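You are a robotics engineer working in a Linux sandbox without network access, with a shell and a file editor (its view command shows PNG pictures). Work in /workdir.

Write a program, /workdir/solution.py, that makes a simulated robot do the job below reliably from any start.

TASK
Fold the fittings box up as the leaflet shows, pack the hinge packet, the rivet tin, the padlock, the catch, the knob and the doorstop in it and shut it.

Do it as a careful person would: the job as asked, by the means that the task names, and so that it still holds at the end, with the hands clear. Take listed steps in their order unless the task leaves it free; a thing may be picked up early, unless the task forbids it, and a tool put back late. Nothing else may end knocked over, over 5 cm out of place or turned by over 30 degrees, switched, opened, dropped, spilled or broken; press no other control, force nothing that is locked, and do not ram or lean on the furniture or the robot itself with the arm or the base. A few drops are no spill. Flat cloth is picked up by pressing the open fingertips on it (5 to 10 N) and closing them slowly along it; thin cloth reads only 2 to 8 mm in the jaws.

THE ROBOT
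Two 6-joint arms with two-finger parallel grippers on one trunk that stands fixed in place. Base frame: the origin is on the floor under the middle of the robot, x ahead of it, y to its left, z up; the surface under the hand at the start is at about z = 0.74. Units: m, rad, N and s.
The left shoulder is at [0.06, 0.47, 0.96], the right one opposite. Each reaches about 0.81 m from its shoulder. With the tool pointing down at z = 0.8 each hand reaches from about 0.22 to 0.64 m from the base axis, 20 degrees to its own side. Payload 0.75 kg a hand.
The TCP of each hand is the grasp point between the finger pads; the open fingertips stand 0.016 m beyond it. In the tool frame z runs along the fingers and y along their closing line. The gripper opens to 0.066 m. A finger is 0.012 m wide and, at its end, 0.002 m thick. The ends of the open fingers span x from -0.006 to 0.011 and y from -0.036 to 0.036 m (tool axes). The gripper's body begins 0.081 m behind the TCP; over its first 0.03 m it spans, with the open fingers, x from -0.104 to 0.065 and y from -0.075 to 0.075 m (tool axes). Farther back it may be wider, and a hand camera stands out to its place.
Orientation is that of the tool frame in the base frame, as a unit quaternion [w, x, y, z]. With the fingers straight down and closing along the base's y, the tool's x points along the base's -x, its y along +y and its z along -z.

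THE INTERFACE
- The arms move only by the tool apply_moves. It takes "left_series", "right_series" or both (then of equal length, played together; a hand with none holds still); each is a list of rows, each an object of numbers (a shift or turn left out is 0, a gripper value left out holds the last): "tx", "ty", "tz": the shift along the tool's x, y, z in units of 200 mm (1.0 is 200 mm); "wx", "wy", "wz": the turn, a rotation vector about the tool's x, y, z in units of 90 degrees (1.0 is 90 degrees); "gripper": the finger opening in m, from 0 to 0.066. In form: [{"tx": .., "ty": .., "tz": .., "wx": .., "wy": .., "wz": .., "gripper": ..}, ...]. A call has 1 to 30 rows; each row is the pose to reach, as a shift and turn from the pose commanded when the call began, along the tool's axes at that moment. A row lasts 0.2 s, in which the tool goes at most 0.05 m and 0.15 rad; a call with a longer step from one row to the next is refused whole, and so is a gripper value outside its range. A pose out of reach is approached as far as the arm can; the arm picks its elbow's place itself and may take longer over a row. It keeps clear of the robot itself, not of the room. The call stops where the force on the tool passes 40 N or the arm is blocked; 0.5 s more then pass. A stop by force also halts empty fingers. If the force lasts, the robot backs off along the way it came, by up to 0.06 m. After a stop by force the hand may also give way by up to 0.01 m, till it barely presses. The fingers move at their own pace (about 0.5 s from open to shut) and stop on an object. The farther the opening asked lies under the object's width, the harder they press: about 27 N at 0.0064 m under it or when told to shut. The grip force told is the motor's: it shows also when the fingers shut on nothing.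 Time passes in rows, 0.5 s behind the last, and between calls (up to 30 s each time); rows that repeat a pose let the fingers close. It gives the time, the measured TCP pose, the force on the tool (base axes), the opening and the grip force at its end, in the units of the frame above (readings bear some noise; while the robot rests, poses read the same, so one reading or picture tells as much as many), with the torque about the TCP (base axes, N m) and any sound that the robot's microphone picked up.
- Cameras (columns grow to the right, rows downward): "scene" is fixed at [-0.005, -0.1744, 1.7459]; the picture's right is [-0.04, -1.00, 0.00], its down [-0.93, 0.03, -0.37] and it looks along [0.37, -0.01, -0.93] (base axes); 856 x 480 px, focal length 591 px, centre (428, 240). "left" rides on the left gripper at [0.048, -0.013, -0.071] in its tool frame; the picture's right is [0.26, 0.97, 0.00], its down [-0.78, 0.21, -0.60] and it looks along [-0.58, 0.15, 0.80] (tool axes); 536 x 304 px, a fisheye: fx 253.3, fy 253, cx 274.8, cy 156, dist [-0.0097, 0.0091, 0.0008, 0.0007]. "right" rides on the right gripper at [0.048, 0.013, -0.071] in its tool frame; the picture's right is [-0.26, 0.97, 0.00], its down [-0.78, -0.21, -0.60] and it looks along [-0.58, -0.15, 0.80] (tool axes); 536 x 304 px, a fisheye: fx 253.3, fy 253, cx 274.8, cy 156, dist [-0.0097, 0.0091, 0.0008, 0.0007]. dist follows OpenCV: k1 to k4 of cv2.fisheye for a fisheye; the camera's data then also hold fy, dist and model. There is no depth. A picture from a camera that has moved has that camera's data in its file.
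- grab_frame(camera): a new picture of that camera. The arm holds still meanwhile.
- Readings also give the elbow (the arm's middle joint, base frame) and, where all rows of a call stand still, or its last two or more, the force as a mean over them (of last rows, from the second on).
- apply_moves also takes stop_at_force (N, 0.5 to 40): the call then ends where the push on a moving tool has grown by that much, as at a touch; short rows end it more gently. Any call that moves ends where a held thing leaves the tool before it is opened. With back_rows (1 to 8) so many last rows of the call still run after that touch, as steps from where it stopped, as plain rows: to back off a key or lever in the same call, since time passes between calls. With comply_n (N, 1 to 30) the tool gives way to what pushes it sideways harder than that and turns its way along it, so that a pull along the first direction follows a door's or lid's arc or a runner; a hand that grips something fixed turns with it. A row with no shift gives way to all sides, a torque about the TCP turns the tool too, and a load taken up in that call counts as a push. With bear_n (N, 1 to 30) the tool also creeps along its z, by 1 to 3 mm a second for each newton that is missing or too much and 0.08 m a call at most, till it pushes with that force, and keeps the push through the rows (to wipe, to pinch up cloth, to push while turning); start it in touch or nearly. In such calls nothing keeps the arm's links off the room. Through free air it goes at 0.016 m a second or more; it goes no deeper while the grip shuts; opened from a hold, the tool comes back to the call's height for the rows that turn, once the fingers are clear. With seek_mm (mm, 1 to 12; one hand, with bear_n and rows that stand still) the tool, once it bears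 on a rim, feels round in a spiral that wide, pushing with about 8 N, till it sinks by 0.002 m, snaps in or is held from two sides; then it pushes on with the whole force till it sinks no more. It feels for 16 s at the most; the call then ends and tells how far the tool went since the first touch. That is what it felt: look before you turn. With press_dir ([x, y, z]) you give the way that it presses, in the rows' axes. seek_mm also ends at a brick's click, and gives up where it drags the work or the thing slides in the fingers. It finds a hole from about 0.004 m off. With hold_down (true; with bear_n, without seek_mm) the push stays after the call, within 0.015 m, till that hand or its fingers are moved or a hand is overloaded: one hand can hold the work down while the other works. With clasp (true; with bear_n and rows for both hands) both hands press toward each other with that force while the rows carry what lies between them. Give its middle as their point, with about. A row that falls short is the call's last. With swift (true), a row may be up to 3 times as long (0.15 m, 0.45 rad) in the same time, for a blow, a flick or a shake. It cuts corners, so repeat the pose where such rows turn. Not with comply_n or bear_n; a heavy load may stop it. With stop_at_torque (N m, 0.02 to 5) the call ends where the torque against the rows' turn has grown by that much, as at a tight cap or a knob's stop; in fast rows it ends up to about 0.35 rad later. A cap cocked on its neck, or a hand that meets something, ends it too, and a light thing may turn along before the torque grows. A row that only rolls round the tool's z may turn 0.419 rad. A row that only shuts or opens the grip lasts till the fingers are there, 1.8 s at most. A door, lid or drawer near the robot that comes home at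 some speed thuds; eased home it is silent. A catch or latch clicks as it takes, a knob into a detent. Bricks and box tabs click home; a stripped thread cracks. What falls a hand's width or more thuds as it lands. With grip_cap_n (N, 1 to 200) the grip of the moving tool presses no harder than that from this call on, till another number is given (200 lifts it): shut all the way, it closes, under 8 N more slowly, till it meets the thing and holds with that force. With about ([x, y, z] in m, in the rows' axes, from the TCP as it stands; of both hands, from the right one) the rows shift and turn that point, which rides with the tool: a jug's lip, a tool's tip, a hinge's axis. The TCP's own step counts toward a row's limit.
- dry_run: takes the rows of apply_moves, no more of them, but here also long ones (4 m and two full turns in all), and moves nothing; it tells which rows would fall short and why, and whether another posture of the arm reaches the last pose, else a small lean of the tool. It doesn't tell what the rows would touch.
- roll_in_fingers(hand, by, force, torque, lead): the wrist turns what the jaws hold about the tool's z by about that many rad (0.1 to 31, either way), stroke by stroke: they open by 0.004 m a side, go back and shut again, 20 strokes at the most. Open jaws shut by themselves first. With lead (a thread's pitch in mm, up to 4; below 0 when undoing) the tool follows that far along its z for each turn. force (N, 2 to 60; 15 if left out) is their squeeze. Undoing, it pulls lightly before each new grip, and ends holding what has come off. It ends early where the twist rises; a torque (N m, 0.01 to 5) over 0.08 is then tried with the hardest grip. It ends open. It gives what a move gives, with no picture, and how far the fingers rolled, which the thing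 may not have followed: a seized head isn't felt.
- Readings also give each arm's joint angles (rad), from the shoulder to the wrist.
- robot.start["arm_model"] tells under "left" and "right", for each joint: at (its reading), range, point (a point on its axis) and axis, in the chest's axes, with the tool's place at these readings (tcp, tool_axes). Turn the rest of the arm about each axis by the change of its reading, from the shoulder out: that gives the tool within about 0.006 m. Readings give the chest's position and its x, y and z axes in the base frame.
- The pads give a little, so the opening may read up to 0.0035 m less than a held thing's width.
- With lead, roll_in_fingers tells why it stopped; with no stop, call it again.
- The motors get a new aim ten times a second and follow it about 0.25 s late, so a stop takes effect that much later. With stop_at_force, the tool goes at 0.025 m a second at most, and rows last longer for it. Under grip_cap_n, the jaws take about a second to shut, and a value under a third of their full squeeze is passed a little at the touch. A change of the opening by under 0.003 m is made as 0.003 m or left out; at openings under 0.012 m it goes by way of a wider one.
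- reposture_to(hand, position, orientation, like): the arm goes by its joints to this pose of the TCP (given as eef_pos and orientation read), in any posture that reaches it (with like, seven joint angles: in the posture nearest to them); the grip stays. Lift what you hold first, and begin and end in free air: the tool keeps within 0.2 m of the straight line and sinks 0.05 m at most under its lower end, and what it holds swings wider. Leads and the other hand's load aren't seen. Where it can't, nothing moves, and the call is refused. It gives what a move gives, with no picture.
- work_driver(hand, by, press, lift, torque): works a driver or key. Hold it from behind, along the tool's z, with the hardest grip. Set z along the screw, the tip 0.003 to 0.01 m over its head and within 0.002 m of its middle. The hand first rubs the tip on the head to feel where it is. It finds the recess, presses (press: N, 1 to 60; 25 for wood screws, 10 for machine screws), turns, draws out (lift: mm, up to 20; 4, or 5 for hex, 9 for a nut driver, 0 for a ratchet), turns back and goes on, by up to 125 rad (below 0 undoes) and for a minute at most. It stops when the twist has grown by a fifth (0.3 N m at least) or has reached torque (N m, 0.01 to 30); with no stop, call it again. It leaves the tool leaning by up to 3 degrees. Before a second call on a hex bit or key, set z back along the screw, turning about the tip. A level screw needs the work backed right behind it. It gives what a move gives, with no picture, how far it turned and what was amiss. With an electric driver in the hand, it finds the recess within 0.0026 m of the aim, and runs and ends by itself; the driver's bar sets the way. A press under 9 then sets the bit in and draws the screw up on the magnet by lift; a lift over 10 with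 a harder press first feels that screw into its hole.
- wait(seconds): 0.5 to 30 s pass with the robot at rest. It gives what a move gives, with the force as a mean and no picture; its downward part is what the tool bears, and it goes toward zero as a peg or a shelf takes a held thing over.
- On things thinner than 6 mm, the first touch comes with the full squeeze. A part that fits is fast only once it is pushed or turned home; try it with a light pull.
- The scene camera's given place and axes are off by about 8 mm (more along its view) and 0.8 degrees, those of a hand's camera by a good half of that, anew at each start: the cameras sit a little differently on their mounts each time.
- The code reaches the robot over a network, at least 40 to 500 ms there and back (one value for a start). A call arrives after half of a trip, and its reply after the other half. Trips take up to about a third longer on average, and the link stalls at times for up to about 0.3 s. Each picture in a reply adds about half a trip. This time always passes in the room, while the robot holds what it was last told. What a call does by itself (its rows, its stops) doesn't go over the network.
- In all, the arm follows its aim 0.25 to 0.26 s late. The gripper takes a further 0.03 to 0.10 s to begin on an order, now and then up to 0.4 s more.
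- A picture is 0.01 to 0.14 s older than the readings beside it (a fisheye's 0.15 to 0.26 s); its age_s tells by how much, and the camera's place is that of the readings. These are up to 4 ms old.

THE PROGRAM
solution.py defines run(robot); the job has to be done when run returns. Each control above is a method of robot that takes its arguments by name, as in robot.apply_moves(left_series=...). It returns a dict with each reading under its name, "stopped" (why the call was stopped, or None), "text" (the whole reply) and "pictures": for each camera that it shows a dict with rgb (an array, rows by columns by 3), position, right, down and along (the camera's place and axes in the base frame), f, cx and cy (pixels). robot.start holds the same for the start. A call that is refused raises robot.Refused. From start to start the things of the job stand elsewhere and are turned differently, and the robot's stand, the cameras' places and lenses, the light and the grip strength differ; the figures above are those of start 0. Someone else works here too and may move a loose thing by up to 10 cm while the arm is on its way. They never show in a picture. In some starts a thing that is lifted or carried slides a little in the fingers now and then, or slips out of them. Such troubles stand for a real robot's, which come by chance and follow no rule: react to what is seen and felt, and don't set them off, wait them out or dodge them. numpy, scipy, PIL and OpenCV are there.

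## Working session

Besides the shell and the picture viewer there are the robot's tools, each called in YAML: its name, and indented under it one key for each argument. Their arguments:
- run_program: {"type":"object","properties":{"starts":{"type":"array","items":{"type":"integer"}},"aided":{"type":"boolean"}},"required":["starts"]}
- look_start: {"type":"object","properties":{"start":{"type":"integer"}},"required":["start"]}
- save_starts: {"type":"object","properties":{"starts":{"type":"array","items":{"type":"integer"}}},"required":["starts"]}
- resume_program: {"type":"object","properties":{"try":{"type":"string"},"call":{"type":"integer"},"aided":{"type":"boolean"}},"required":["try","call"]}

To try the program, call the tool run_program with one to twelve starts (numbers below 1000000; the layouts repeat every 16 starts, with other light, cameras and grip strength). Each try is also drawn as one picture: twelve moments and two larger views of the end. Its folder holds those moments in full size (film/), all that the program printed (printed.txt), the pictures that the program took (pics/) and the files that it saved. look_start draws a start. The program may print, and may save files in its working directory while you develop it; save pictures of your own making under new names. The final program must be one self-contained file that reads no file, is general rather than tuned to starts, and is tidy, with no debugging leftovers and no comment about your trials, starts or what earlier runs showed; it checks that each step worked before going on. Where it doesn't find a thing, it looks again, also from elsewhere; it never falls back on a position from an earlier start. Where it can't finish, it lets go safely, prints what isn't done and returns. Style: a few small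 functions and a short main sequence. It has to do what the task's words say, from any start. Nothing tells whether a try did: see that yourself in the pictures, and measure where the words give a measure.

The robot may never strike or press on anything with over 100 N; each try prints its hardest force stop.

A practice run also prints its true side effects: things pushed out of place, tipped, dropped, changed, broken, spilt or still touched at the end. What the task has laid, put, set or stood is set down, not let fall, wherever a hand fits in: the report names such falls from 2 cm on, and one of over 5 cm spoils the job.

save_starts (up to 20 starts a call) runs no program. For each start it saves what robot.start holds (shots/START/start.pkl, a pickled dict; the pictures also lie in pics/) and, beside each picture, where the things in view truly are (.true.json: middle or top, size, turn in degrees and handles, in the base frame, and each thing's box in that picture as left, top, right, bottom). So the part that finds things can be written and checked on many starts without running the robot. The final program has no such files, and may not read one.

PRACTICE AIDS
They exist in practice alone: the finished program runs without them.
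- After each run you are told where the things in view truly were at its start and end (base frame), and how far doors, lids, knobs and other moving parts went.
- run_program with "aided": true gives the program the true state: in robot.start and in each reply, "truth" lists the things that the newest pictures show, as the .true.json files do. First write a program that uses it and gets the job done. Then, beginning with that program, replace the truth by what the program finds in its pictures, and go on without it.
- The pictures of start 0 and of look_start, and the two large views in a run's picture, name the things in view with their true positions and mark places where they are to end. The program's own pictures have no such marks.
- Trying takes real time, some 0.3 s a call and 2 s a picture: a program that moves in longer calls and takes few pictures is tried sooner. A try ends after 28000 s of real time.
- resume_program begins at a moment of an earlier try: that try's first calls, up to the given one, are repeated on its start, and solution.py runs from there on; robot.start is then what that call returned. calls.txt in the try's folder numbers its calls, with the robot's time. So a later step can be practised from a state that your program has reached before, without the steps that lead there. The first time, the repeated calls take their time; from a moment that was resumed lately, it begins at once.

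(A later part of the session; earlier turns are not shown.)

```bash
cd /workdir; cat src/h_carry.py
```

```text
# ---------------------------------------------------------------- carrying fittings

Plan = namedtuple('Plan', 'value worth arm take put place', defaults=[None] * 4)  # worth: of the taking alone


def grasp(name, place, turn, lean, play, tilt=0):
    """The open fingers round a fitting, turned against its length, leaning along and tilted across the jaws."""
    axes, width = tool(place[3] + turn, lean), FITTINGS[name].width + play
    tip = place[:3] + UP * (6 + 0.3 * abs(tilt)) - 4.5 * axes[:, 0] + 6 * axes[:, 2] * (1, 1, 0)
    return Goal(tip, rotation(yawed(place[3] + turn)[:, 0] * np.radians(tilt)) @ axes, width)


def plan(job, name, targets):
    """The way to take a fitting and put it on one of some targets that leaves the most room and reach to spare."""
    fitting, tree = FITTINGS[name], cKDTree(job.obstacles(but=name))

    def spare(arm, goal):
        ease = arm.ease(goal, goal.backed(45))
        if ease < 0:
            return -np.inf
        balls = np.vstack([arm.balls(arm.solve(end)[0], goal.width) for end in (goal, goal.backed(25))])
        room = (tree.query(balls[:, :3])[0] - balls[:, 3] - 10 * (balls[:, 3] > 20)).min()
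        return min(ease, room + 6, 3 * room + 28, headroom(balls)[balls[:, 3] > 20].min() - 10, 12)

    chosen = Plan(-np.inf, -np.inf)
    for arm, lean in product(job.arms, range(0, 57, 8)):
        takes = [(spare(arm, goal) - abs(tilt) / 3 + 0.7 * (play - 24), turn, goal)
                 for turn, play in product(range(0, 360, 180 if fitting.turns else 10), (24, 12))
                 for tilt in ((0, -10, 10, -20, 20) if fitting.turns else (0,))
                 for goal in [grasp(name, job.places[name], turn, lean, play, tilt)]]
        for worth, turn, take in sorted(takes, key=lambda option: -option[0])[:4 if fitting.turns else 8]:
            for place, cost in targets if worth > -70 else ():
                put = grasp(name, place, turn * bool(fitting.turns), lean, 9)
                value = worth - lean / 8 - cost - norm(rotation_vector(take.axes.T @ put.axes))
                if value + 12 > chosen.value and (room := spare(arm, put)) > max(-26, chosen.value - value):
                    chosen = Plan(value + room, worth, arm, take, put, place)
                    dbg(parts=(worth, room, lean))
    dbg(plan=(name, chosen.worth, chosen.arm and chosen))
    return chosen


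def sweep(job, name):
    """Looks for a fitting with the hands' cameras."""
    least = 0.45
    for arm, y in product(job.arms, (130, 300, 470)):
        if least < 0.7 and (goal := viewpoint(job, arm, 0, 0, 0, vec(430, y * arm.side, BENCH + 40))):
            job.travel(arm, goal)
            place, score = job.room.find(name, job.view(arm))
            dbg(item=(name, place, score))
            if score > least:
                job.places[name], least = place, score
    job.solids = job.room.solids(job.places)


def approach(job, name, targets):
    """Hovers over a fitting until the hand's camera has seen it where it is to be taken. Gives the plan."""
    searches = cycle((lambda: survey(job), lambda: sweep(job, name)))
    for _ in range(8):
        if name not in job.places:
            next(searches)()
            continue
        chosen = plan(job, name, targets)
        arm, expected = chosen.arm, job.places[name]
        if not arm:
            raise Failed(f'the {name} is out of reach')
        job.travel(arm, chosen.take.backed(45))
        job.settle(arm)
        view = job.room.crop(job.view(arm), placed(footprint(name), expected))
        job.places[name], score = locate(view, name, expected)
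        change = job.places[name] - expected
        dbg(item=(name, job.places[name], score))
        if score < 0.5:
            del job.places[name]
        elif norm(change[:2]) < 6 and abs(np.sin(np.radians(change[3]))) < 0.12:
            return chosen._replace(take=chosen.take.shifted(change[:3]))
    raise Failed(f'the {name} was not found')


def check_grip(arm, name):
    if not 10 < arm.width < FITTINGS[name].width + 7:
        raise Failed(f'the {name} is not in the fingers')


def set_down(job, arm, name, put):
    """Lifts the gripped fitting, takes it over a place, lowers it there and lets go of it."""
    arm.goal = arm.goal.opened(0)
    job.move(arm, arm.goal.raised(40), step=15)
    check_grip(arm, name)
    job.travel(arm, put.raised(65).opened(0))
    job.settle(arm, 2)
    check_grip(arm, name)
    job.move(arm, put.raised(8).opened(0), step=15)
    job.settle(arm, 2)
    job.move(arm, put.raised(-1).opened(0), step=4)
    check_grip(arm, name)
    arm.cargo = arm.cargo[:0]
    job.grip(arm, max(arm.width + 9, put.width))
    job.move(arm, arm.goal.raised(25), arm.goal.raised(65), step=15)


def carry(job, name, targets):
    """Picks a fitting up and sets it down on one of some targets. If that goes wrong, it puts it back."""
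    *_, arm, take, put, place = approach(job, name, targets)
    job.move(arm, take.backed(20), take, step=12)
    job.settle(arm)
    job.grip(arm, 0, 6)
    dbg(held=(name, arm.width))
    check_grip(arm, name)
    body = placed(FITTINGS[name].shape * 0.75, job.places.pop(name))
    arm.cargo = np.c_[(body - arm.position) @ arm.axes, np.full(len(body), 8)]
    try:
        set_down(job, arm, name, put)
    except Failed:
        if len(arm.cargo) and arm.width > 10:
            set_down(job, arm, name, take)
        raise
    finally:
        arm.cargo = arm.cargo[:0]
        job.places[name] = vec(*arm.tip[:2], *place[2:])
    job.places[name] = place


def bare_spots(job, name, keep_free, near):
    """Targets on bare bench for a fitting, each with a cost that grows with its distance from a point."""
    free = job.room.bare & ~keep_free & ~grown(cells(job.obstacles(but=name)), 5)
    room = cv2.distanceTransform(np.uint8(free), cv2.DIST_L2, 5) * CELL - norm(footprint(name)[:, :2], axis=1).max()
    cost = norm(MAP - near, axis=2) / 25 - np.minimum(room, 20) / 4 + np.where(room < 4, 1000, 0)
    spots = []
    while len(spots) < 14 and cost.min() < 500:
        spots.append((MAP.reshape(-1, 3)[cost.argmin()], cost.min()))
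        cost[norm(MAP - spots[-1][0], axis=2) < 45] = 1000
    return [(vec(*spot, yaw), cost - spots[0][1]) for spot, cost in spots for yaw in range(0, 360, 45)]


def clear_way(job, places):
    """Moves the fittings that lie where the box will be slid, on its way to some places, aside."""
    way = [job.box.place, *places]
    steps = np.vstack([np.linspace(a, b, 12) for a, b in zip(way, way[1:])])
    finger = Box(*places[-1]).point(vec(*product((-20, 0, 20), (-320, -335), [0])))  # where one goes under the flap
    swept = grown(cells(np.vstack([finger, *(Box(*place, job.box.angles).surface() for place in steps)])), 25)
    for name in FITTINGS:
        if name in job.places and (cells(placed(footprint(name), job.places[name])) & swept).any():
            carry(job, name, bare_spots(job, name, grown(swept, 8), job.places[name][:3]))


def pack(job, name):
    """Puts a fitting on its spot in the box, by way of a nearer place on the bench if the hand needs that."""
    def spots():
        return [(vec(*job.box.point((*FITTINGS[name].spot, 3)), job.box.place[2] + turn), 0) for turn in (90, -90)]

    if name in job.places:
        near = vec(400, 330 * np.sign(job.places[name][1]), BENCH)
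        stops = bare_spots(job, name, grown(cells(job.box.surface()), 50), near)
        if plan(job, name, stops).worth > plan(job, name, spots()).worth + 12:
            carry(job, name, stops)
    carry(job, name, spots())
    job.stowed.add(name)
```

```bash
cd /workdir; grep -H FAILED runs/099_start*/log.txt | cut -c1-200; cat dev/sum.sh; cat src/g_job.py
```

```text
runs/099_start100/log.txt:71 t170 FAILED stopped in row 4 (left hand): the held thing left the tool; the commanded pose is now the measured one ['make_room:1841', 'clear_way:1275', 'carry:1244', 'set_
runs/099_start100/log.txt:198 t459 FAILED stopped in row 1 (right hand): the force on the tool passed its limit at 40 N (the readings are from after the stop); the commanded pose is now the measured o
runs/099_start100/log.txt:249 t578 FAILED stopped in row 3 (right hand): the force on the tool passed its limit at 40 N (the readings are from after the stop); the commanded pose is now the measured o
runs/099_start100/log.txt:781 t1681 FAILED the flap has not gone in ['shut:1919', 'press_lid:1820'] l[ 7 39 67]e[  0 -10  24]w65F[-10   9  37] r[ -6 -93  46]e[-6  7  4]w66F[ 2  2 -5]
runs/099_start101/log.txt:581 t1142 FAILED stopped in row 6 (left hand): the held thing left the tool; the commanded pose is now the measured one ['pack_all:1909', 'pack:1288', 'carry:1244', 'set_down
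runs/099_start101/log.txt:603 t1179 FAILED the catch is not in the fingers ['pack_all:1909', 'pack:1288', 'carry:1240', 'check_grip:1213'] l[299 225  24]e[ 4  1 12]w0F[11 -4 -2]
runs/099_start101/log.txt:616 t1204 FAILED the catch is out of reach ['pack_all:1909', 'pack:1288', 'carry:1235', 'approach:1197'] l[295 227  54]e[1 1 0]w52F[ 3  0 -7]
runs/099_start103/log.txt:697 t1358 FAILED the flap has not gone in ['shut:1919', 'press_lid:1820'] l[ 0 27 62]e[ -2 -11  18]w64F[-6  2 30] r[  -4 -109   49]e[-2  3  6]w66F[ 5  3 -6]
runs/099_start104/log.txt:109 t190 FAILED stopped in row 6 (right hand): the force on the tool passed its limit at 40 N (the readings are from after the stop); the commanded pose is now the measured o
runs/099_start104/log.txt:687 t1148 FAILED stopped in row 4 (left hand): the force on the tool passed its limit at 40 N (the readings are from after the stop); the commanded pose is now the measured o
runs/099_start104/log.txt:743 t1244 FAILED the flap has not gone in ['shut:1919', 'press_lid:1820'] l[ 8 40 65]e[ 4 -8 22]w65F[-10   9  36] r[-15 -95  42]e[-8  6  0]w66F[-4 -4  4]
runs/099_start94/log.txt:304 t538 FAILED stopped in row 1 (right hand): the force on the tool passed its limit at 40 N (the readings are from after the stop); the commanded pose is now the measured on
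runs/099_start94/log.txt:649 t1116 FAILED stopped in row 4 (left hand): the force on the tool passed its limit at 40 N (the readings are from after the stop); the commanded pose is now the measured on
runs/099_start94/log.txt:698 t1209 FAILED stopped in row 4 (left hand): the force on the tool passed its limit at 41 N (the readings are from after the stop); the commanded pose is now the measured on
runs/099_start96/log.txt:609 t1039 FAILED stopped in row 3 (right hand): the held thing left the tool; the commanded pose is now the measured one ['pack_all:1909', 'pack:1288', 'carry:1244', 'set_down
runs/099_start96/log.txt:624 t1067 FAILED stopped in row 3 (right hand): the held thing left the tool; the commanded pose is now the measured one ['pack_all:1909', 'pack:1288', 'carry:1244', 'set_down
runs/099_start98/log.txt:653 t1198 FAILED stopped in row 4 (left hand): the force on the tool passed its limit at 40 N (the readings are from after the stop); the commanded pose is now the measured on
runs/099_start99/log.txt:176 t361 FAILED stopped in row 3 (right hand): the force on the tool passed its limit at 40 N (the readings are from after the stop); the commanded pose is now the measured on
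#!/bin/bash
# sum.sh RUN from-step [to-step] [width] : compact log
d=/workdir/runs/$1; [ -d $d ] || d=$(ls -d /workdir/runs/$1*)
for r in $d; do echo "## $(basename $r)"; awk -v s="==== step ${2:-0} " -v e="==== step $((${3:-98}+1)) " 'index($0,s)==1{p=1} index($0,e)==1{p=0} p' $r/log.txt | grep -v "sight\|look . press\|look . pry\|look lr drag\|state dragged\|state 0\|state 20\| plan \| held \|!! .* stopped in row" | sed -E 's/ (T|I|fbe|nbe|fw|nw)=-?[0-9]+(\/-?[0-9]+)?\b/ &/g; s/  (T|I)=(8[0-9]|9[0-9]|10[0-9])(\/[0-9]+)?//g; s/  (fbe|nbe|fw|nw)=(8[0-9]|9[0-9])\b( |$)/\3/g; s/  (fbe|nbe|fw|nw)=(8[0-9]|9[0-9])\b( |$)/\3/g; s/ +/ /g; s/the force on the tool passed its limit at/FORCE/; s/ \(the readings are from after the stop\)//; s/; the commanded pose is now the measured one//' | cut -c1-${4:-220}; done
# ---------------------------------------------------------------- looking

Sighting = namedtuple('Sighting', 'arm reading told seen weight round')
ERRORS = np.r_[np.tile(np.repeat((0.05, 0.05, 6, 0.008), 3), 2), np.repeat((8, 0.014), 3)]
WIDE = (34, 24, 16, 10, 6, 4, 2.5, 1.5, 1)
ANY_ANGLE = range(1, 112, 9)
WALLS = ('far side', 'near side', 'far front ear', 'near front ear', 'front', 'top', 'inner')


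class Job(Rig):
    """The robot, and what it knows of its own errors, the box, the fittings and the room."""

    def __init__(self, robot):
        super().__init__(robot)
        self.box, self.room, self.places, self.stowed = Box(0, 0), None, {}, set()
        self.solids, self.locked = np.zeros((1, 3)), False
        self.unsure = {}  # the hinges being worked on, and the angles that a mishap may leave them at
        self.errors, self.sightings, self.rounds = np.zeros(30), [], []

    def camera(self, arm, reading, told, errors):
        """The true pose of an arm's camera, or of the scene camera."""
        if arm is None:
            return told[0] + errors[24:27], told[1] @ rotation(errors[27:30])
        return arm.correct(*told, reading, *errors[12 * self.arms.index(arm):][:12].reshape(2, 6))

    def view(self, arm=None):
        """A new picture from an arm's camera, or from the scene camera."""
        name = arm.name if arm else 'scene'
        view = View(self.call('grab_frame', camera=name)['pictures'][name])
        view.position, view.axes = self.camera(arm, arm and arm.reading, view.told, self.errors)
        if arm and arm.holding:
            view.doubt = 2, 0.02
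        elif not self.sightings:
            view.doubt = 8, 0.014
        for each in self.arms:
            if each is arm:
                view.hide_fingers(arm.position, arm.axes, arm.width)
            else:
                view.hide_balls(each.balls(whole=True))
        return view

    def sight(self, arm=None):
        """Notes where a camera sees itself over the flat blank, and calibrates anew."""
        view = self.view(arm)
        view.doubt = 8, 0.05 if arm else 0.014
        fit = best(fit_box(self.box, [view], 0.01, scales=WIDE[k:]) for k in range(4))
        dbg(sight=(arm, view, fit))
        if fit.share < 0.36:
            return False
        error = fit.cameras[0]
        seen = self.box.local(view.position + error[:3]), self.box.axes.T @ view.axes @ rotation(error[3:])
        spread = fit.spread[3:, 3:] + np.diag(np.repeat((0.7, 0.003 if arm else 0.0005), 3) ** 2)
        weight = np.linalg.inv(np.linalg.cholesky(spread))
        self.sightings.append(Sighting(arm, arm and arm.reading, view.told, seen, weight, len(self.rounds) - 1))
        self.calibrate()
        return True

    def calibrate(self):
        """Finds the errors, and the blank's place in each round, that agree best with all sightings."""
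        def misfit(x):
            misses = [x[:30] / ERRORS]
            for s in self.sightings:
                position, axes = self.camera(s.arm, s.reading, s.told, x)
                box = Box(*x[30 + 3 * s.round:][:3])
                turn = rotation_vector(s.seen[1].T @ box.axes.T @ axes)
                miss = s.weight @ np.r_[position - box.point(s.seen[0]), turn]
                misses.append(miss / (1 + miss @ miss / 50) ** 0.35)
            return np.concatenate(misses)
        scale = np.r_[ERRORS, np.tile((8, 8, 1), len(self.rounds))]
        x = least_squares(misfit, np.concatenate([self.errors, *self.rounds]), x_scale=scale, max_nfev=6).x
        dbg(misfit=misfit(x))
        self.errors, self.rounds = x[:30], list(x[30:].reshape(-1, 3))
        self.box.place = self.rounds[-1].copy()
        for arm, offsets in zip(self.arms, x[:24].reshape(2, 12)[:, :6]):
            arm.target, arm.offsets = arm.target + offsets - arm.offsets, offsets
            arm.read(self.reply)
            position, axes = arm.forward(arm.target)[:2]
            arm.goal = arm.goal._replace(tip=position + axes @ TIP, axes=axes)

    def loose(self, doubt):
        """The hinges that may have moved since they were last seen."""
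        return {name: doubt for name, angle in self.box.angles.items() if angle and not (self.locked and name in WALLS)}

    def look(self, *arms, scan=(), shift=4, views=()):
        """Fits the box anew to the hands' pictures. scan names the hinges to measure, and the angles to try."""
        views = [*views, *map(self.view, arms)]
        guesses, free = self.box.variants(dict(scan)), dict.fromkeys(hinges_of(scan), 7)
        loose = {**self.loose(3), **free}
        if len(guesses) > 3:
            rough = [fit_box(guess, views, shift, free, scales=(6, 2.5)) for guess in guesses]
            guesses = [fit.box for fit in sorted(rough, key=lambda fit: -fit.score)[:3]]
        fit = best(fit_box(guess, views, shift, loose, scales=(6, 3, 1.5, 1)) for guess in guesses)
        if shift > (1 if fit.share < 0.33 else 4):
            fit = best([fit, *(fit_box(fit.box, views, 12, loose, scales=WIDE[k:]) for k in range(4))])
        dbg(look=(arms, scan, fit))
        if fit.share < 0.2:
            raise Failed('the box is not where it was expected')
        self.box = Box(*fit.box.place, {**self.box.angles, **{name: fit.box.angle(name) for name in free}})

    def packed(self, name):
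        """Whether a fitting has been set down in the box, or has slipped out of the fingers into it."""
        place = self.box.local(self.places.get(name, np.zeros(4))[:3])
        return name in self.stowed or self.locked and (abs(place[:2]) < (92, 68)).all()

    def obstacles(self, but=None):
        """Points on everything that the arms must keep clear of."""
        fittings = [placed(footprint(name), place) for name, place in self.places.items() if name != but]
        return np.vstack([self.box.surface(), self.solids, *fittings])

    def travel(self, arm, goal):
        """Takes an arm to a goal through free air. The other one makes room unless it is holding the box."""
        if goal is not arm.park and not self.other(arm).holding:
            self.park(self.other(arm))
        if arm.ease(goal) < -3:
            raise Failed('a pose is out of reach')
        self.swing(arm, self.route(arm, goal, self.obstacles()), goal)

    def park(self, *arms):
        for arm in arms or self.arms:
            if norm(arm.goal.tip - arm.park.tip) > 60:
                self.travel(arm, arm.park)


# ---------------------------------------------------------------- getting ready

def find_box(job, view):
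    """Fits the box where it was and where it seems to be, and failing that, all round where it was."""
    def refit(box):
        fit = fit_box(box, [view], 6, job.loose(6))
        for key, angles in job.unsure.items():
            free = dict.fromkeys(hinges_of([key]), 7)
            other = best(fit_box(guess, [view], 8, free, (6, 3, 1.5, 1)) for guess in fit.box.variants({key: angles}))
            fit = best([fit, fit_box(other.box, [view], 6, job.loose(6))])
        return fit

    nearby = [Box(*job.box.place + (x, y, 0), job.box.angles) for x, y in product(range(-80, 81, 40), repeat=2)]
    for boxes in ([job.box, search_box(view, job.box, job.loose(6)).box], nearby):
        if fits := [fit for fit in map(refit, boxes) if fit.share > 0.3]:
            return best(fits)
    raise Failed('the box is not in sight')


def survey(job):
    """Finds the box, the room and the loose fittings in a picture of the whole bench."""
    job.park()
    job.anchor()
    view = job.view()
    fit = find_box(job, view)
    view.adjust(fit.cameras[0])
    job.box, job.room = fit.box, Room(view, fit.box)
    job.places = {name: place for name, place in job.places.items() if job.packed(name)}
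    for name in FITTINGS.keys() - job.stowed:
        place, score = job.room.find(name, view)
        dbg(item=(name, place, score))
        if score > (0.6 if job.packed(name) else 0.4):
            job.places[name] = place
    job.solids = job.room.solids(job.places)
    dbg(look=((), None, fit))


def viewpoint(job, arm, azimuth, lean, roll, target=None):
    """A free pose with this orientation from which the arm's camera looks at the box or a target, if there is one."""
    axes, solids = tool(azimuth * arm.side, lean) @ yawed(roll * arm.side), cKDTree(job.obstacles())
    for z, v, u in product((0, 50), (90, 0, 150, -90, -170), (0, -60, 60)):
        aim = job.box.point((u, v * arm.side - 50 * (arm is job.right), z)) if target is None else target + (u, 0, z)
        goal = Goal(aim - axes @ (-100, 0, 115), axes)
        q, ease = arm.solve(goal)
        balls = arm.balls(q)
        if ease > 20 and min((solids.query(balls[:, :3])[0] - balls[:, 3]).min(), headroom(balls).min()) > 40:
            return goal


def calibrate(job, orientations):
    """Calibrates both arms and the scene camera by looking at the flat blank from several sides."""
    survey(job)
    earlier = list(job.sightings)
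    job.rounds.append(job.box.place.copy())
    try:
        job.sight()
        for arm in job.arms:
            for goal in filter(None, (viewpoint(job, arm, *orientation) for orientation in orientations)):
                job.travel(arm, goal)
                job.sight(arm)
            if sum(sighting.arm is arm for sighting in job.sightings) < 2:
                raise Failed(f'the {arm.name} camera does not find the box')
        survey(job)
        if norm(job.box.place - job.rounds[-1]) > 6:
            raise Failed('the box has moved')
    except Failed:
        job.sightings = earlier
        job.rounds.pop()
        raise


def inspect(job):
    """Measures the hinges that were being worked on, from pictures taken all round."""
    views = [job.room.view]
    for arm, azimuth in product(job.arms, (-80, 0)):
        if goal := viewpoint(job, arm, azimuth, 10, 0):
            job.travel(arm, goal)
            views.append(job.view(arm))
    for key in [*job.unsure, *[*job.unsure][:-1]]:
        job.look(views=views, scan={key: [job.box.angle(key), *job.unsure[key]]})
```

```bash
cd /workdir; cat src/k_main.py src/j_lid.py
```

```text
# ---------------------------------------------------------------- the job

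def stations(job):
    """Where the box is to lie for the side walls, for the front wall, and for the rest."""
    edge = MAP[job.room.bench & (abs(MAP[..., 1]) < 10)][:, 0].min()
    return vec((np.clip(edge + 162, 400, 422), 75, 0), (390, 40, 0), (385, 8, 0))


def get_ready(job):
    calibrate(job, [(-60, 10, 0), (-20, 40, 90), (-130, 40, -90), (-30, 40, -90)])


def make_room(job):
    clear_way(job, stations(job))
    drag(job, stations(job)[0])
    calibrate(job, [(30, 40, -90), (0, 10, 0), (-100, 15, -45), (-80, 40, 90)])


def fold_sides(job):
    drag(job, stations(job)[0])
    for crease, end in zip(SIDES, (157, 148)):  # any farther, and the ears would be bent back against the base
        fold(job, job.left, ON_BASE, crease, end, 6, 78)


def fold_front_ears(job):
    drag(job, stations(job)[1])
    for name in ('near front ear', 'far front ear'):
        fold_ear(job, job.left, BEHIND_BASE, name, 133, 64)


def fold_front(job):
    drag(job, stations(job)[1])
    fold(job, job.left, BEHIND_BASE, FRONT, 97, 6, 38)
    if job.box.angle('top') < 30:
        prefold_wall(job)


def lock_front(job):
    roll_wall(job)
    job.locked = seat_tabs(job)
    if not job.locked:
        job.look(*job.arms, scan={'front': (40, 55, 90), 'top': (50, 70), 'inner': (10, 55, 105)})
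        raise Failed('the tabs do not click')
    job.box.angles.update(dict.fromkeys(WALLS, 90), top=80, inner=100)


def fold_back_ears(job):
    drag(job, stations(job)[2])
    for name in ('near back ear', 'far back ear'):
        fold_ear(job, job.right, ON_FRONT_WALL, name, 148, 83)


def lift_flap(job):
    drag(job, stations(job)[2])
    fold(job, job.right, ON_LID, FLAP, 62, 1, 28)


def fold_back(job):
    job.unsure = {LID[:2]: list(product(range(1, 58, 8), (1, 10, 20, 30))), 'flap': range(1, 60, 9)}
    swing_flap(job, (90, 8, 0), (40, 2, 10))
    if job.box.angle('back') < 26:
        raise Failed('the back wall does not stay up')


def fold_wings(job):
    for name in ('near wing', 'far wing'):
        fold_wing(job, name)


def fold_flap(job):
    job.unsure = {'flap': ANY_ANGLE}
    swing_flap(job, (25, 5, 115), (39, 2, 62))
    let_go(job)
    if job.box.angle('flap') < 45:
        raise Failed('the flap does not stay bent')


def pack_all(job):
    survey(job)
    for name in FITTINGS:
        if not job.packed(name):
            pack(job, name)


def shut(job):
    job.unsure = {LID: LID_POSES}
    if turned_over(job.box) < 155:
        tip_lid(job)
        tuck_flap(job)
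    else:
        job.travel(job.left, top_goal(job.box, 110, force=0))
    press_lid(job)
    review(job)
    if turned_over(job.box) < 175:
        raise Failed('the lid does not stay shut')


STEPS = {'finding the box': get_ready, 'making room': make_room, 'the side walls': fold_sides,
         'the front ears': fold_front_ears, 'the front wall': fold_front, 'locking the front wall': lock_front,
         'getting under the lid': lift_flap, 'the back ears': fold_back_ears, 'the back wall': fold_back,
         'the wings': fold_wings, 'the flap': fold_flap, 'packing': pack_all, 'shutting the lid': shut}


def withdraw(job):
    """Lets go of the box and takes both hands out of the way."""
    for arm in job.arms:
        arm.holding = None
        arm.rest()
        if arm.tip[2] < BENCH + 120:
            job.grip(arm, min(arm.width + 15, OPEN), grip_cap_n=200)
            job.move(arm, arm.goal.backed(40), arm.goal.backed(40).raised(30), step=15)
    job.park()


def review(job):
    """Lets go and looks at everything anew."""
    withdraw(job)
    survey(job)
    if job.unsure:
        inspect(job)


def attempt(job, step, recover=review, tries=6):
    """Does a step, and after a failure recovers and tries again. Tells whether it worked."""
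    for k in range(tries):
        try:
            if k:
                recover(job)
            step(job)
            job.unsure = {}
            return True
        except (Failed, ValueError, IndexError, cv2.error) as trouble:
            print('Trouble:', trouble)
            dbg(failed=trouble)
    return False


def run(robot):
    job, left = Job(robot), list(STEPS)
    while left and attempt(job, STEPS[left[0]]):
        left.pop(0)
    attempt(job, withdraw, withdraw)
    print('Not done: ' + ', '.join(left) if left else 'The box is folded, packed and shut.')
# ---------------------------------------------------------------- the lid

LID = 'back', 'lid', 'flap'
LID_POSES = [*product((32, 41, 50), range(1, 60, 9), [62]), *((87, a, 175 - a) for a in (74, 81, 88, 95))]


def slope(box):
    """How steep the line from the back wall's foot to the lid's end is."""
    return box.angle('back') + 0.73 * box.angle('lid')


def turned_over(box):
    """How far the lid has turned from lying flat on the bench: 180 when the box is shut."""
    return box.angle('back') + box.angle('lid')


def flap_goal(box, angles, width=0, reach=20, off=0, pull=0):
    """One finger behind the flap at some reach from its hinge, pointing along it as well as the bench allows."""
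    p, _ = box.on('flap', (0, -263.3 - reach, -SKIN - off), dict(zip(LID, angles)))
    p += pull * unit(p + (0, 74, 0))
    return at(box, vec(*p[:2], max(p[2], 3)), FLAP.axes(min(90 - sum(angles), 45)), width, FLAP.finger)


def take_flap(job):
    """Gets a finger under the flap, lifts it clear of the bench and pinches it. Gives the lid's angles."""
    arm, now = job.right, job.box.angle(LID)
    hold(job, job.left, ON_FRONT_WALL)
    job.travel(arm, flap_goal(job.box, now, 40, 53, 15).raised(25))
    job.move(arm, flap_goal(job.box, now, 40, 53, 15).raised(5))
    job.settle(arm, 2)
    job.look(*job.arms, scan={'back': (), 'flap': ()})
    now = job.box.angle(LID)
    job.move(arm, *(flap_goal(job.box, now, 40, reach, 15) for reach in (50, 32)), step=6)
    dbg(state='scooped')
    lifted = max(now[0], 25), *now[1:]
    job.move(arm, flap_goal(job.box, np.mean([now, lifted], 0), 36, 24), flap_goal(job.box, lifted, 14, 20, 4), step=12)
    job.move(arm, flap_goal(job.box, lifted), hold=3)
    dbg(state='pinched')
    if arm.width < 0.8:
        raise Failed('the flap is not in the fingers')
    return lifted


def swing_flap(job, bent, rest):
    """Takes the lid by its flap, bends its three hinges to some angles for a while, and lets go at others."""
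    start = take_flap(job)
    job.move(job.right, *(flap_goal(job.box, a, pull=5) for a in np.linspace(start, bent, 9)[1:]), step=20)
    job.wait(4)
    dbg(state='bent')
    job.right.bias = np.zeros(6)
    job.move(job.right, *(flap_goal(job.box, a) for a in np.linspace(bent, rest, 6)), step=20)
    job.move(job.right, *(flap_goal(job.box, rest, 36, reach, 16) for reach in (20, 20, 20, 75)))
    job.box.angles['lid'] = 0
    job.look(*job.arms, scan={'back': range(3, 58, 9), 'flap': (start[2], rest[2])})


def wing_goal(box, name, bearing, radius, roll, width, back, pull=0):
    """The fingers at a wing's end, pointing along its hinge: at some bearing and radius from that, and rolled."""
    side = 1 if 'far' in name else -1
    p, _ = box.on(name, (side * (92.3 + radius), -225 - pull, 0), {name: bearing, 'back': back, 'lid': 0})
    return Goal(box.point(p), box.axes @ about(0, np.radians(35)) @ tool(0, 0) @ yawed(-side * roll), width)


def measure_wing(job, name, bearing, *angles):
    """Looks along a wing's hinge from beyond the lid's end."""
    job.travel(job.right, wing_goal(job.box, name, bearing, 26, bearing, 50, slope(job.box)).backed(55))
    job.look(*job.arms, scan={'back': (), name: angles})


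def turn_wing(job, name):
    """Pinches a wing and turns it up about its hinge, keeping the lid taut."""
    def goal(angle, width=0, back=52, pull=5):
        return wing_goal(job.box, name, angle, 26, angle, width, back, pull)

    arm = job.right
    measure_wing(job, name, job.box.angle(name))
    start, back = job.box.angle(name), slope(job.box)
    job.move(arm, goal(start, 50, back, 0).backed(45))
    job.settle(arm, 2)
    job.move(arm, goal(start, 50, back, 0), goal(start, 14, pull=0), step=15)
    job.grip(arm, 0)
    dbg(state='pinched')
    job.move(arm, *map(goal, np.linspace(start, 130, 9)), turn=0.14)
    job.wait(3)
    dbg(state='bent')
    arm.bias = np.zeros(6)
    job.move(arm, *map(goal, (110, 90, 70)), turn=0.14)
    job.move(arm, goal(70, 30), goal(70, 30), goal(70, 40, back), goal(70, 40, back).backed(50))
    measure_wing(job, name, 70, start, 50, 60, 70, 80)


def squeeze_wing(job, name):
    """Comes up under the lid beside a raised wing, and squeezes the two flat together."""
    def goal(angle, loose=0, back=52):
        half = (180 - angle) / 2
        radius, width = 30 * np.cos(np.radians(half)) - 6, 60 * np.sin(np.radians(half)) + 2
        return wing_goal(job.box, name, 180 - half, radius - loose, -half, min(width + loose, OPEN), back)

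    arm, start, low = job.right, max(job.box.angle(name), 66), min(slope(job.box), 40) - 10
    beside = goal(start, 14, low).backed(70).shifted(job.box.axes[:, 0] * (25 if 'far' in name else -25))
    job.travel(arm, beside)
    job.move(arm, goal(start, 14, low), goal(start, 14))
    job.settle(arm, 2)
    job.move(arm, *map(goal, np.linspace(start, 158, 9)), step=8)
    dbg(state='squeezed')
    job.move(arm, goal(172).opened(0), hold=10)
    dbg(state='bent')
    arm.bias = np.zeros(6)
    job.move(arm, *map(goal, (150, 125, 100)), goal(85, 14), goal(85, 14, low), beside)
    measure_wing(job, name, 70, start, 85, 92, 99)


def fold_wing(job, name):
    """Creases a wing of the raised lid until it points inward enough to pass the side wall."""
    job.unsure = {name: ANY_ANGLE}
    for _ in range(4):
        if job.box.angle(name) < 86:
            hold(job, job.left, INSIDE_BACK)
            (turn_wing if job.box.angle(name) < 50 else squeeze_wing)(job, name)
    if job.box.angle(name) < 86:
        raise Failed(f'the {name} does not stay in')


def lid_goal(box, back, lid, reach, off=0, force=0):
    """The right hand's fingertips on the lid's outer face, at some reach from its hinge."""
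    p, panel = box.on('lid', (0, -125 - reach, -SKIN - off), {'back': back, 'lid': lid})
    axes = tool(90, np.interp(reach, (12, 80), (50, 68)))
    p -= 4.5 * axes[:, 0] * np.clip(8 * axes[:, 0] @ panel[:, 2], -1, 1)
    return Goal(box.point(p), box.axes @ axes, 40, box.axes @ panel[:, 2] * force)


def hinge_goal(box, lid, flap, off=0, force=0):
    """The fingers astride the flap's hinge, with one tip on the lid and one on the flap."""
    angles = dict(zip(LID, (90, lid, flap)))
    upper, _ = box.on('lid', (0, -263.3 + 24, -SKIN - off), angles)
    lower, axes = box.on('flap', (0, -263.3 - 26, -SKIN - off), angles)
    tilt = max(np.degrees(np.arctan2(upper[2] - lower[2], lower[1] - upper[1])), 6)
    return at(box, (upper + lower) / 2, FRONT.axes(tilt), norm(lower - upper), push=force * (axes[:, 2] - 0.6 * UP))


def top_goal(box, z, tilt=20, width=OPEN, force=1):
    """One fingertip pressing down on the front of the lid, with the other one before the box."""
    return at(box, (0, 38, z), FRONT.axes(tilt), width, -FRONT.finger, (0, 0, -force))


def tip_lid(job):
    """Pushes the back wall upright and tips the lid over the box. The right hand stays on it."""
    def push(*poses):
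        job.move(job.right, *(lid_goal(job.box, *pose, reach, force=1.5) for pose in poses), step=18)

    back, lid, flap = job.box.angle(LID)
    reach = np.interp(lid, (30, 45, 55), (80, 30, 12))  # a creased lid gives way sooner than the back wall
    hold(job, job.left, UNDER_FLAP)
    job.travel(job.right, lid_goal(job.box, back, lid, reach, 15).backed(reach))
    job.move(job.right, lid_goal(job.box, back, lid, reach, 15), step=15)
    push(*np.linspace((back, lid), (90, lid + 8), 8), *np.linspace((90, lid + 8), (90, max(46, lid + 8)), 5))
    dbg(state='raised')
    job.right.holding = True
    let_go(job, job.left)
    job.move(job.left, job.left.goal.shifted(job.box.axes @ (0, 70, 30)))
    push((90, 54), (90, 62))
    job.settle(job.right, 2)
    job.box.angles.update(back=90, lid=62)
    job.travel(job.left, hinge_goal(job.box, 62, flap, off=10).raised(35))
    job.look(*job.arms, scan={'lid': (54, 62, 70), 'flap': (50, 65)})
    if abs(job.box.angle('lid') - 62) > 11:
        raise Failed('the lid has not tipped over')


def tuck_flap(job):
    """Backs the box with one hand, while the other bends the flap in and guides it down behind the front wall."""
    def behind(v, z=39, force=0):
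        return at(job.box, (0, v, z), tool(90, 45), push=(0, force, 0))

    def guide(*poses):
        before = right.tip
        job.move(left, *(hinge_goal(job.box, *pose, force=1.5 + 3.5 * ramp(pose[1], 60, 100)) for pose in poses),
                 also=[right.goal._replace(push=job.box.axes[:, 1] * 4)], step=7, hold=2)
        shift = job.box.axes[:, 1] * ((right.tip - before) @ job.box.axes[:, 1])
        job.box.place[:2] += shift[:2]
        miss = (left.tip - left.goal.tip - shift) @ job.box.axes
        dbg(state=f'{poses[-1]}', miss=miss)
        if max(miss[1:]) > 9:
            raise Failed('the flap does not go in')

    (left, right), (_, lid, flap) = job.arms, job.box.angle(LID)
    job.move(left, hinge_goal(job.box, lid, flap, off=8))
    job.settle(left, 2)
    job.move(left, hinge_goal(job.box, lid + 3, flap + 4, force=1.5), step=5)
    dbg(state='touched')
    job.move(right, right.goal.backed(25), behind(-110, 70), behind(-95))
    job.move(right, behind(-82, force=2), step=5)
    job.settle(right, 2)
    dbg(state='backed')
    guide(*np.linspace((lid + 3, flap + 4), (64, 100), 4)[1:])
    guide((64, 110), (64, 119))
    guide((70, 119), (77, 117))
    job.move(left, *(top_goal(job.box, 72, *pose) for pose in ((26, 33, 3), (14, 50, 2), (20, OPEN, 1))), step=5)
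    dbg(state='freed')


def press_lid(job):
    """Presses the lid home, once its flap is behind the front wall."""
    job.move(job.left, top_goal(job.box, 54, force=3), step=5)
    dbg(state='down')
    if job.left.tip[2] > job.left.goal.tip[2] + 12:
        raise Failed('the flap has not gone in')
    job.move(job.left, top_goal(job.box, 54, force=12))
    job.wait(6)
    dbg(state='home')
    job.move(job.left, top_goal(job.box, 110, force=0), step=10)
    job.box.angles.update(zip(LID, (88, 94, 85)))
```

```bash
cd /workdir; sed -n 560,625p runs/099_start101/log.txt | cut -c1-330
```

```text
(no output)
```

```bash
cd /workdir; for s in 94 98 104; do dev/sum.sh 099_start$s 12 12 330; done
```

```text
## 099_start94
==== step 12 call 615 t1070 cpu63 05:08 shutting the lid
623 t1087 state raised [383 3 -2] B=90 L=45 P=63 nw=96 l[-1 71 59]e[1 2 0]w40F[ 0 1 25] r[ 0 -18 109]e[ 1 -4 -4]w40F[-6 -9 5]
631 t1098 look lr tip_lid 0.39 [382 10 -1] [-1.2 4.7 -0.4] L=61/62 P=65/63 nbe=84/90
633 t1101 state touched [383 5 -1] B=90 L=66 P=68 nw=96 l[ 1 53 97]e[-2 -1 -3]w43F[ 10 -13 -2] r[-3 0 95]e[-2 3 -1]w40F[-4 -4 5]
639 t1107 state backed [385 9 -2] B=90 L=65 P=73 nw=96 l[ 0 51 98]e[-1 1 -3]w43F[ 8 -10 -3] r[ -4 -77 45]e[-1 1 3]w66F[ 7 6 -8]
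641 t1108 state [ 64. 100.] [385 9 -1] B=90 L=68 P=106 nw=96 l[ 0 44 93]e[-2 0 -4]w35F[10 -6 -3] r[ -4 -76 46]e[-1 2 4]w66F[ 7 3 -8]
 miss [-1.8 -1.5 -3.6]
643 t1110 state (64, 119) [385 9 -1] B=90 L=68 P=124 nw=96 l[-1 41 94]e[-2 0 -2]w29F[ 9 -4 -3] r[ -4 -76 46]e[0 2 4]w66F[ 6 2 -7]
 miss [-1.6 0.3 -2.1]
645 t1112 state (77, 117) [384 9 -1] B=90 L=77 P=125 nw=96 l[-1 45 69]e[-2 -3 0]w28F[3 0 4] r[ -4 -76 47]e[-1 2 5]w66F[ 5 2 -6]
 miss [-2.3 -4.1 -0. ]
647 t1114 state freed [385 32 -1] B=86 L=79 P=93 nw=96 l[-2 42 67]e[-4 -7 6]w66F[ 6 -10 1] r[ -8 -96 48]e[-4 6 5]w66F[ 3 3 -7]
649 t1116 FAILED stopped in row 4 (left hand): FORCE 40 N ['shut:1919', 'press_lid:1817', 'move:862', 'play:847'] l[-1 40 68]e[0 0 0]w66F[ 2 -1 3] r[-11 -93 48]e[0 0 0]w66F[-2 -2 0]
658 t1134 look S review 0.54 [389 28 -1] [ 1. -0.8 -0. ] B=59/49 L=30/43 P=86/71
667 t1157 look S inspect 0.49 [388 32 -1] [ 0.1 2.7 -0.2] B=48/49 L=43/43 P=81/71
676 t1184 state raised [388 29 -1] B=89 L=54 P=71 nw=96 l[ 1 71 59]e[1 1 0]w40F[-1 2 22] r[ 0 -44 77]e[-1 -1 -3]w40F[-6 -7 4]
683 t1193 look lr tip_lid 0.37 [389 31 -1] [ 0.3 2.4 -0.3] L=63/64 P=72/71
685 t1196 state touched [389 29 -1] B=87 L=71 P=71 nw=96 l[ 2 51 94]e[-3 -1 -2]w41F[ 9 -10 -3] r[ 0 -39 72]e[ 0 1 -2]w40F[-3 -5 5]
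688 t1199 state backed [389 29 -1] B=90 L=67 P=77 nw=96 l[ 2 51 94]e[-2 -1 -2]w41F[ 8 -7 -4] r[ 1 -76 42]e[1 0 0]w66F[-8 -8 3]
690 t1201 state [ 64. 100.] [388 32 -2] B=90 L=67 P=110 nw=96 l[ 2 42 93]e[-3 -1 -4]w36F[11 -6 -2] r[ 2 -76 44]e[0 3 1]w66F[-2 -5 2]
 miss [-3.4 -4.2 -3.7]
692 t1203 state (64, 119) [388 32 -1] B=90 L=67 P=123 nw=96 l[ 2 41 95]e[-3 -1 -1]w29F[10 -4 -3] r[ 1 -76 44]e[0 3 1]w66F[-2 -7 3]
 miss [-3.1 -1.1 -1.1]
694 t1205 state (77, 117) [388 32 -2] B=90 L=76 P=122 nw=96 l[ 0 46 69]e[-4 -4 0]w29F[3 0 4] r[ 2 -76 44]e[0 4 1]w66F[-2 -5 2]
 miss [-4.2 -4. -0. ]
696 t1207 state freed [389 60 -1] B=87 L=82 P=93 nw=96 l[ 1 37 66]e[-5 -7 4]w65F[ 8 -11 -1] r[ -6 -98 44]e[-7 9 2]w66F[-5 -4 2]
698 t1209 FAILED stopped in row 4 (left hand): FORCE 41 N ['shut:1919', 'press_lid:1817', 'move:862', 'play:847'] l[ 2 37 66]e[0 0 0]w66F[-4 5 3] r[ -8 -95 45]e[0 0 0]w66F[-1 1 1]
707 t1227 look S review 0.53 [391 62 -1] [-0. 4.2 0.3]
716 t1276 look S inspect 0.48 [391 61 -1] [-0.4 3.2 0.1] B=49/50 L=46/46 P=78/72
725 t1302 state raised [391 58 -1] B=90 L=53 P=72 nw=96 l[ 1 72 59]e[0 2 0]w40F[-1 0 23] r[ 2 -50 71]e[ 0 -2 -2]w40F[-7 -8 5]
732 t1312 look lr tip_lid 0.37 [391 61 -1] [0.1 2.1 0.1] L=61/62 P=73/72 nbe=83/90 fw=91/96
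735 t1316 state touched [391 59 -1] B=88 L=68 P=72 nw=96 l[ 3 50 97]e[-1 -1 -1]w41F[ 10 -10 -4] r[ 3 -47 68]e[ 1 0 -2]w40F[-3 -5 4]
738 t1318 state backed [391 60 -1] B=88 L=66 P=76 nw=96 l[ 3 49 97]e[-1 0 -1]w41F[ 9 -8 -2] r[ 1 -78 42]e[ 1 0 -1]w66F[ -6 -10 4]
740 t1320 state [ 64. 100.] [391 62 -1] B=89 L=67 P=108 nw=96 l[ 1 41 95]e[-3 -2 -2]w36F[11 -6 -3] r[ 0 -77 43]e[-1 3 1]w66F[-4 -8 2]
 miss [-3.4 -4.5 -1.6]
742 t1322 state (64, 119) [390 62 -1] B=89 L=67 P=122 nw=96 l[ 2 40 96]e[-3 -2 0]w29F[ 8 -2 0] r[ 1 -77 43]e[-1 3 1]w66F[-5 -7 2]
 miss [-2.9 -1.9 -0.3]
744 t1324 state (77, 117) [390 62 -1] B=90 L=77 P=121 nw=96 l[ 1 45 69]e[-3 -4 0]w29F[2 1 5] r[ 1 -77 43]e[-1 3 1]w66F[-3 -7 2]
 miss [-3.5 -4.1 0.3]
746 t1326 state freed [390 74 0] B=88 L=82 P=94 nw=96 l[ 5 58 61]e[-2 -1 0]w66F[ 9 -10 -4] r[ -7 -82 44]e[-7 10 2]w66F[-4 -4 2]
748 t1328 state down [390 74 0] B=89 L=92 P=88 nw=96 l[ 5 61 41]e[-2 2 -2]w66F[ 1 -2 6] r[ -7 -82 45]e[-7 10 2]w66F[-3 -4 1]
751 t1336 state home [390 74 0] B=90 L=92 P=88 nw=96 l[ 3 64 38]e[-3 5 -5]w66F[ 1 0 13] r[ -7 -81 45]e[-7 11 3]w66F[-1 -1 1]
762 t1354 look S review 0.65 [388 78 0] [-1. 3.1 -0.2] nbe=84/89 fw=91/96
771 t1376 look S inspect 0.55 [390 77 0] [ 0.6 2.2 -0.2] B=88/88 L=92/92 P=87/87 nbe=83/89 fw=91/96
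## 099_start98
==== step 12 call 618 t1144 cpu59 05:08 shutting the lid
626 t1164 state raised [383 23 0] B=90 L=45 P=62 nw=97 l[ 1 66 59]e[1 1 0]w40F[ 0 2 22] r[ 1 -21 109]e[ 1 -3 -4]w40F[-8 -9 3]
635 t1176 look lr tip_lid 0.47 [382 22 0] [-0.6 -1.9 -0.2] L=60/60 P=63/62 nbe=85/90
637 t1180 state touched [383 24 0] B=90 L=66 P=65 nw=97 l[ 2 48 96]e[-2 1 -6]w43F[ 6 -8 1] r[-6 -4 97]e[-6 2 1]w40F[ 4 4 -5]
643 t1186 state backed [384 27 0] B=90 L=66 P=70 nw=97 l[ 2 46 96]e[-1 2 -6]w43F[ 5 -6 0] r[ -3 -82 42]e[-1 2 0]w66F[10 8 -8]
645 t1189 state [ 64. 100.] [384 27 0] B=89 L=68 P=106 nw=97 l[ 0 38 94]e[-3 -1 -3]w35F[10 -5 -3] r[ -4 -82 43]e[-2 2 1]w66F[ 8 2 -7]
 miss [-3.1 -1.4 -2.8]
647 t1190 state (64, 119) [384 27 0] B=88 L=65 P=120 nw=97 l[ 0 33 97]e[-2 -2 1]w28F[10 -5 -4] r[ -3 -82 43]e[-1 1 1]w66F[ 6 2 -8]
 miss [-2.4 -1. 0.8]
649 t1193 state (77, 117) [384 27 0] B=89 L=78 P=124 nw=97 l[ 0 39 69]e[-2 -3 0]w29F[2 0 4] r[ -3 -82 44]e[-1 2 1]w66F[ 4 0 -7]
 miss [-2.1 -3.1 0.1]
651 t1196 state freed [378 50 -3] B=87 L=83 P=93 nw=97 l[ 2 34 66]e[-5 -8 5]w65F[ 5 -11 2] r[ 3 -101 45]e[-7 6 2]w66F[ 2 2 -6]
653 t1198 FAILED stopped in row 4 (left hand): FORCE 40 N ['shut:1919', 'press_lid:1817', 'move:862', 'play:847'] l[ 2 33 65]e[0 0 0]w66F[-3 2 2] r[ 3 -100 45]e[0 0 0]w66F[-2 0 0]
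662 t1216 look S review 0.58 [379 83 -4] [-1. -6.9 -0.5]
671 t1241 look S inspect 0.48 [380 88 -3] [-0. -2. -0.1] B=49/50 L=48/46 P=68/72
681 t1270 state raised [380 90 -3] B=90 L=57 P=72 nw=97 l[-3 65 59]e[-3 -1 0]w40F[ 0 0 24] r[ 1 -55 68]e[ 0 -2 -3]w40F[-7 -9 5]
690 t1281 look lr tip_lid 0.38 [381 88 -3] [ 0.7 -3. 0.1] L=60/61 P=67/67
693 t1286 state touched [380 91 -3] B=85 L=69 P=67 nw=97 l[ 2 43 102]e[-3 -2 -1]w42F[ 9 -10 -3] r[ 0 -51 72]e[0 2 3]w40F[ 3 2 -4]
696 t1289 state backed [380 91 -3] B=89 L=64 P=71 nw=97 l[ 2 44 102]e[-3 -1 0]w42F[ 8 -8 -3] r[ 1 -82 43]e[ 0 -1 1]w66F[-5 -8 4]
698 t1291 state [ 64. 100.] [379 93 -3] B=90 L=67 P=112 nw=97 l[ 2 36 95]e[-4 -3 -2]w35F[ 6 -2 -4] r[ 1 -82 45]e[-1 2 3]w66F[ -5 -10 2]
 miss [-4. -5.6 -1.6]
700 t1293 state (64, 119) [379 93 -3] B=90 L=67 P=126 nw=97 l[ 3 36 95]e[-3 -1 0]w28F[3 3 5] r[ 1 -82 45]e[-1 2 3]w66F[ -5 -10 2]
 miss [-3.4 -1.5 -0.4]
702 t1296 state (77, 117) [379 93 -3] B=90 L=76 P=124 nw=97 l[ 1 40 69]e[-5 -4 0]w28F[2 0 4] r[ 0 -81 44]e[-2 3 2]w66F[-5 -8 1]
 miss [-4.6 -4.8 -0.1]
704 t1298 state freed [379 108 -4] B=87 L=81 P=94 nw=96 l[ 4 50 63]e[-2 -3 2]w66F[ 8 -8 -2] r[ -3 -91 45]e[-8 8 3]w66F[-4 -5 2]
706 t1300 state down [379 108 -4] B=90 L=92 P=88 nw=96 l[ 4 55 40]e[-3 2 -3]w66F[ 1 -2 6] r[ -3 -91 46]e[-8 8 3]w66F[-4 -4 1]
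709 t1308 state home [378 109 -4] B=90 L=92 P=88 nw=96 l[ 3 56 38]e[-4 4 -5]w66F[ 4 -3 11] r[ -2 -91 47]e[-7 9 5]w66F[-2 -2 0]
720 t1328 look S review 0.64 [379 109 -4] [ 1. 0.4 -0.4] L=85/92
729 t1353 look S inspect 0.51 [379 107 -4] [ 1.1 -1.6 -0.3] B=89/88 L=91/92 P=88/87
## 099_start104
==== step 12 call 651 t1100 cpu64 05:08 shutting the lid
659 t1117 state raised [384 23 -1] B=90 L=47 P=63 nw=96 l[ 1 66 59]e[1 1 0]w40F[-1 2 24] r[ 1 -21 109]e[ 1 -1 -4]w40F[-6 -8 5]
668 t1128 look lr tip_lid 0.39 [385 20 -1] [ 0.4 -4.1 -0.3] L=59/60 P=63/63 nbe=85/90
672 t1133 state touched [384 24 -1] B=90 L=62 P=70 nw=96 l[ 4 42 105]e[-2 -2 0]w44F[ 1 -1 6] r[-7 -4 98]e[-6 3 2]w40F[ 6 4 -5]
677 t1138 state backed [385 26 -1] B=90 L=62 P=74 nw=96 l[ 4 41 104]e[-1 -1 -1]w44F[ 2 -1 5] r[ -1 -86 41]e[-1 -1 -2]w66F[ 9 6 -7]
679 t1140 state [ 64. 100.] [385 26 -1] B=88 L=68 P=107 nw=96 l[ 3 36 96]e[-2 -2 -1]w35F[10 -7 -2] r[ 0 -84 43]e[0 1 1]w66F[ 8 3 -7]
 miss [-2.1 -4.2 -0.8]
681 t1142 state (64, 119) [385 26 -1] B=88 L=68 P=124 nw=96 l[ 3 34 97]e[-2 -2 1]w28F[10 -4 -4] r[ 0 -84 43]e[0 1 1]w66F[ 7 2 -8]
 miss [-1.6 -1.5 1. ]
683 t1144 state (77, 117) [385 26 -1] B=88 L=78 P=121 nw=96 l[ 2 39 70]e[-2 -3 1]w28F[3 1 5] r[ -1 -84 44]e[-1 1 2]w66F[ 7 2 -6]
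 miss [-1.6 -3.3 1. ]
685 t1146 state freed [382 47 -3] B=87 L=82 P=93 nw=96 l[ 4 37 67]e[-4 -7 5]w65F[ 6 -10 1] r[ 1 -100 45]e[-6 5 2]w66F[ 5 3 -7]
687 t1148 FAILED stopped in row 4 (left hand): FORCE 40 N ['shut:1919', 'press_lid:1817', 'move:862', 'play:847'] l[ 5 36 67]e[0 0 0]w66F[0 0 5] r[ -1 -98 45]e[0 0 0]w66F[-1 -2 0]
696 t1165 look S review 0.55 [386 38 -4] [ 1.8 -6.7 -0.8] P=78/70
705 t1189 look S inspect 0.46 [385 43 -4] [ 0.6 -2.3 -0.9] B=49/49 L=46/46 P=75/70
715 t1216 state raised [384 45 -3] B=90 L=55 P=70 nw=96 l[ 0 67 58]e[ 0 2 -1]w40F[ 0 1 22] r[ -1 -55 71]e[ 0 -2 -3]w40F[-6 -8 4]
723 t1226 look lr tip_lid 0.35 [385 42 -4] [ 0.1 -4.1 -0.6] L=60/61 P=70/70 nbe=82/90
726 t1230 state touched [385 46 -3] B=85 L=69 P=70 nw=96 l[ 4 40 102]e[-2 -3 0]w42F[ 11 -11 -3] r[ -4 -51 71]e[-2 0 1]w40F[ 5 5 -6]
732 t1235 state backed [385 48 -3] B=86 L=66 P=76 nw=96 l[ 5 40 102]e[-1 -2 0]w42F[ 8 -6 -2] r[ 0 -86 42]e[ 1 -1 0]w66F[1 1 3]
734 t1237 state [ 64. 100.] [385 48 -3] B=87 L=68 P=113 nw=96 l[ 3 32 97]e[-2 -5 0]w33F[11 -6 -3] r[ -2 -84 43]e[-1 1 0]w66F[-6 -9 5]
 miss [-2.3 -7. 0. ]
736 t1238 state (64, 119) [385 48 -3] B=86 L=67 P=125 nw=96 l[ 4 29 99]e[-1 -6 3]w28F[ 9 -3 -1] r[ -1 -85 42]e[-1 0 0]w66F[-4 -8 4]
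 miss [-0.9 -5.3 3.2]
738 t1241 state (77, 117) [385 48 -3] B=87 L=79 P=124 nw=96 l[ 3 36 71]e[-1 -6 2]w28F[3 1 4] r[ -1 -85 42]e[-1 0 0]w66F[-3 -7 4]
 miss [-1.1 -5.7 1.7]
740 t1243 state freed [386 67 -1] B=86 L=79 P=93 nw=96 l[ 5 37 67]e[-2 -8 5]w65F[ 8 -8 0] r[-12 -99 42]e[-8 5 0]w66F[-5 -4 3]
 force 742 left [-10. 9. 36.] press_lid
742 t1244 state down [389 64 -1] B=86 L=80 P=94 nw=96 l[ 8 40 65]e[ 4 -8 22]w65F[-10 9 36] r[-15 -95 42]e[-8 6 0]w66F[-4 -4 4]
743 t1244 FAILED the flap has not gone in ['shut:1919', 'press_lid:1820'] l[ 8 40 65]e[ 4 -8 22]w65F[-10 9 36] r[-15 -95 42]e[-8 6 0]w66F[-4 -4 4]
752 t1262 look S review 0.68 [385 58 -3] [-4.2 -5.6 -1.5] P=78/93
761 t1286 look S inspect 0.57 [388 61 -2] [-1. -3.1 -1.1] B=86/86 L=79/79 P=88/93 nbe=84/89
764 t1304 state down [389 64 -1] B=88 L=94 P=86 nw=96 l[ 2 68 39]e[-2 2 -4]w66F[-1 1 4]
767 t1311 state home [389 64 -1] B=90 L=92 P=88 nw=96 l[ 2 70 38]e[-3 4 -6]w66F[ 2 -1 13]
775 t1322 look S review 0.67 [392 62 -2] [ 3.3 -2. -0.8] nbe=84/89 nw=105/96
784 t1346 look S inspect 0.54 [389 62 -2] [ 0. -1.6 -0.7] B=88/88 L=92/92 P=80/87 nbe=83/89 nw=105/96
```

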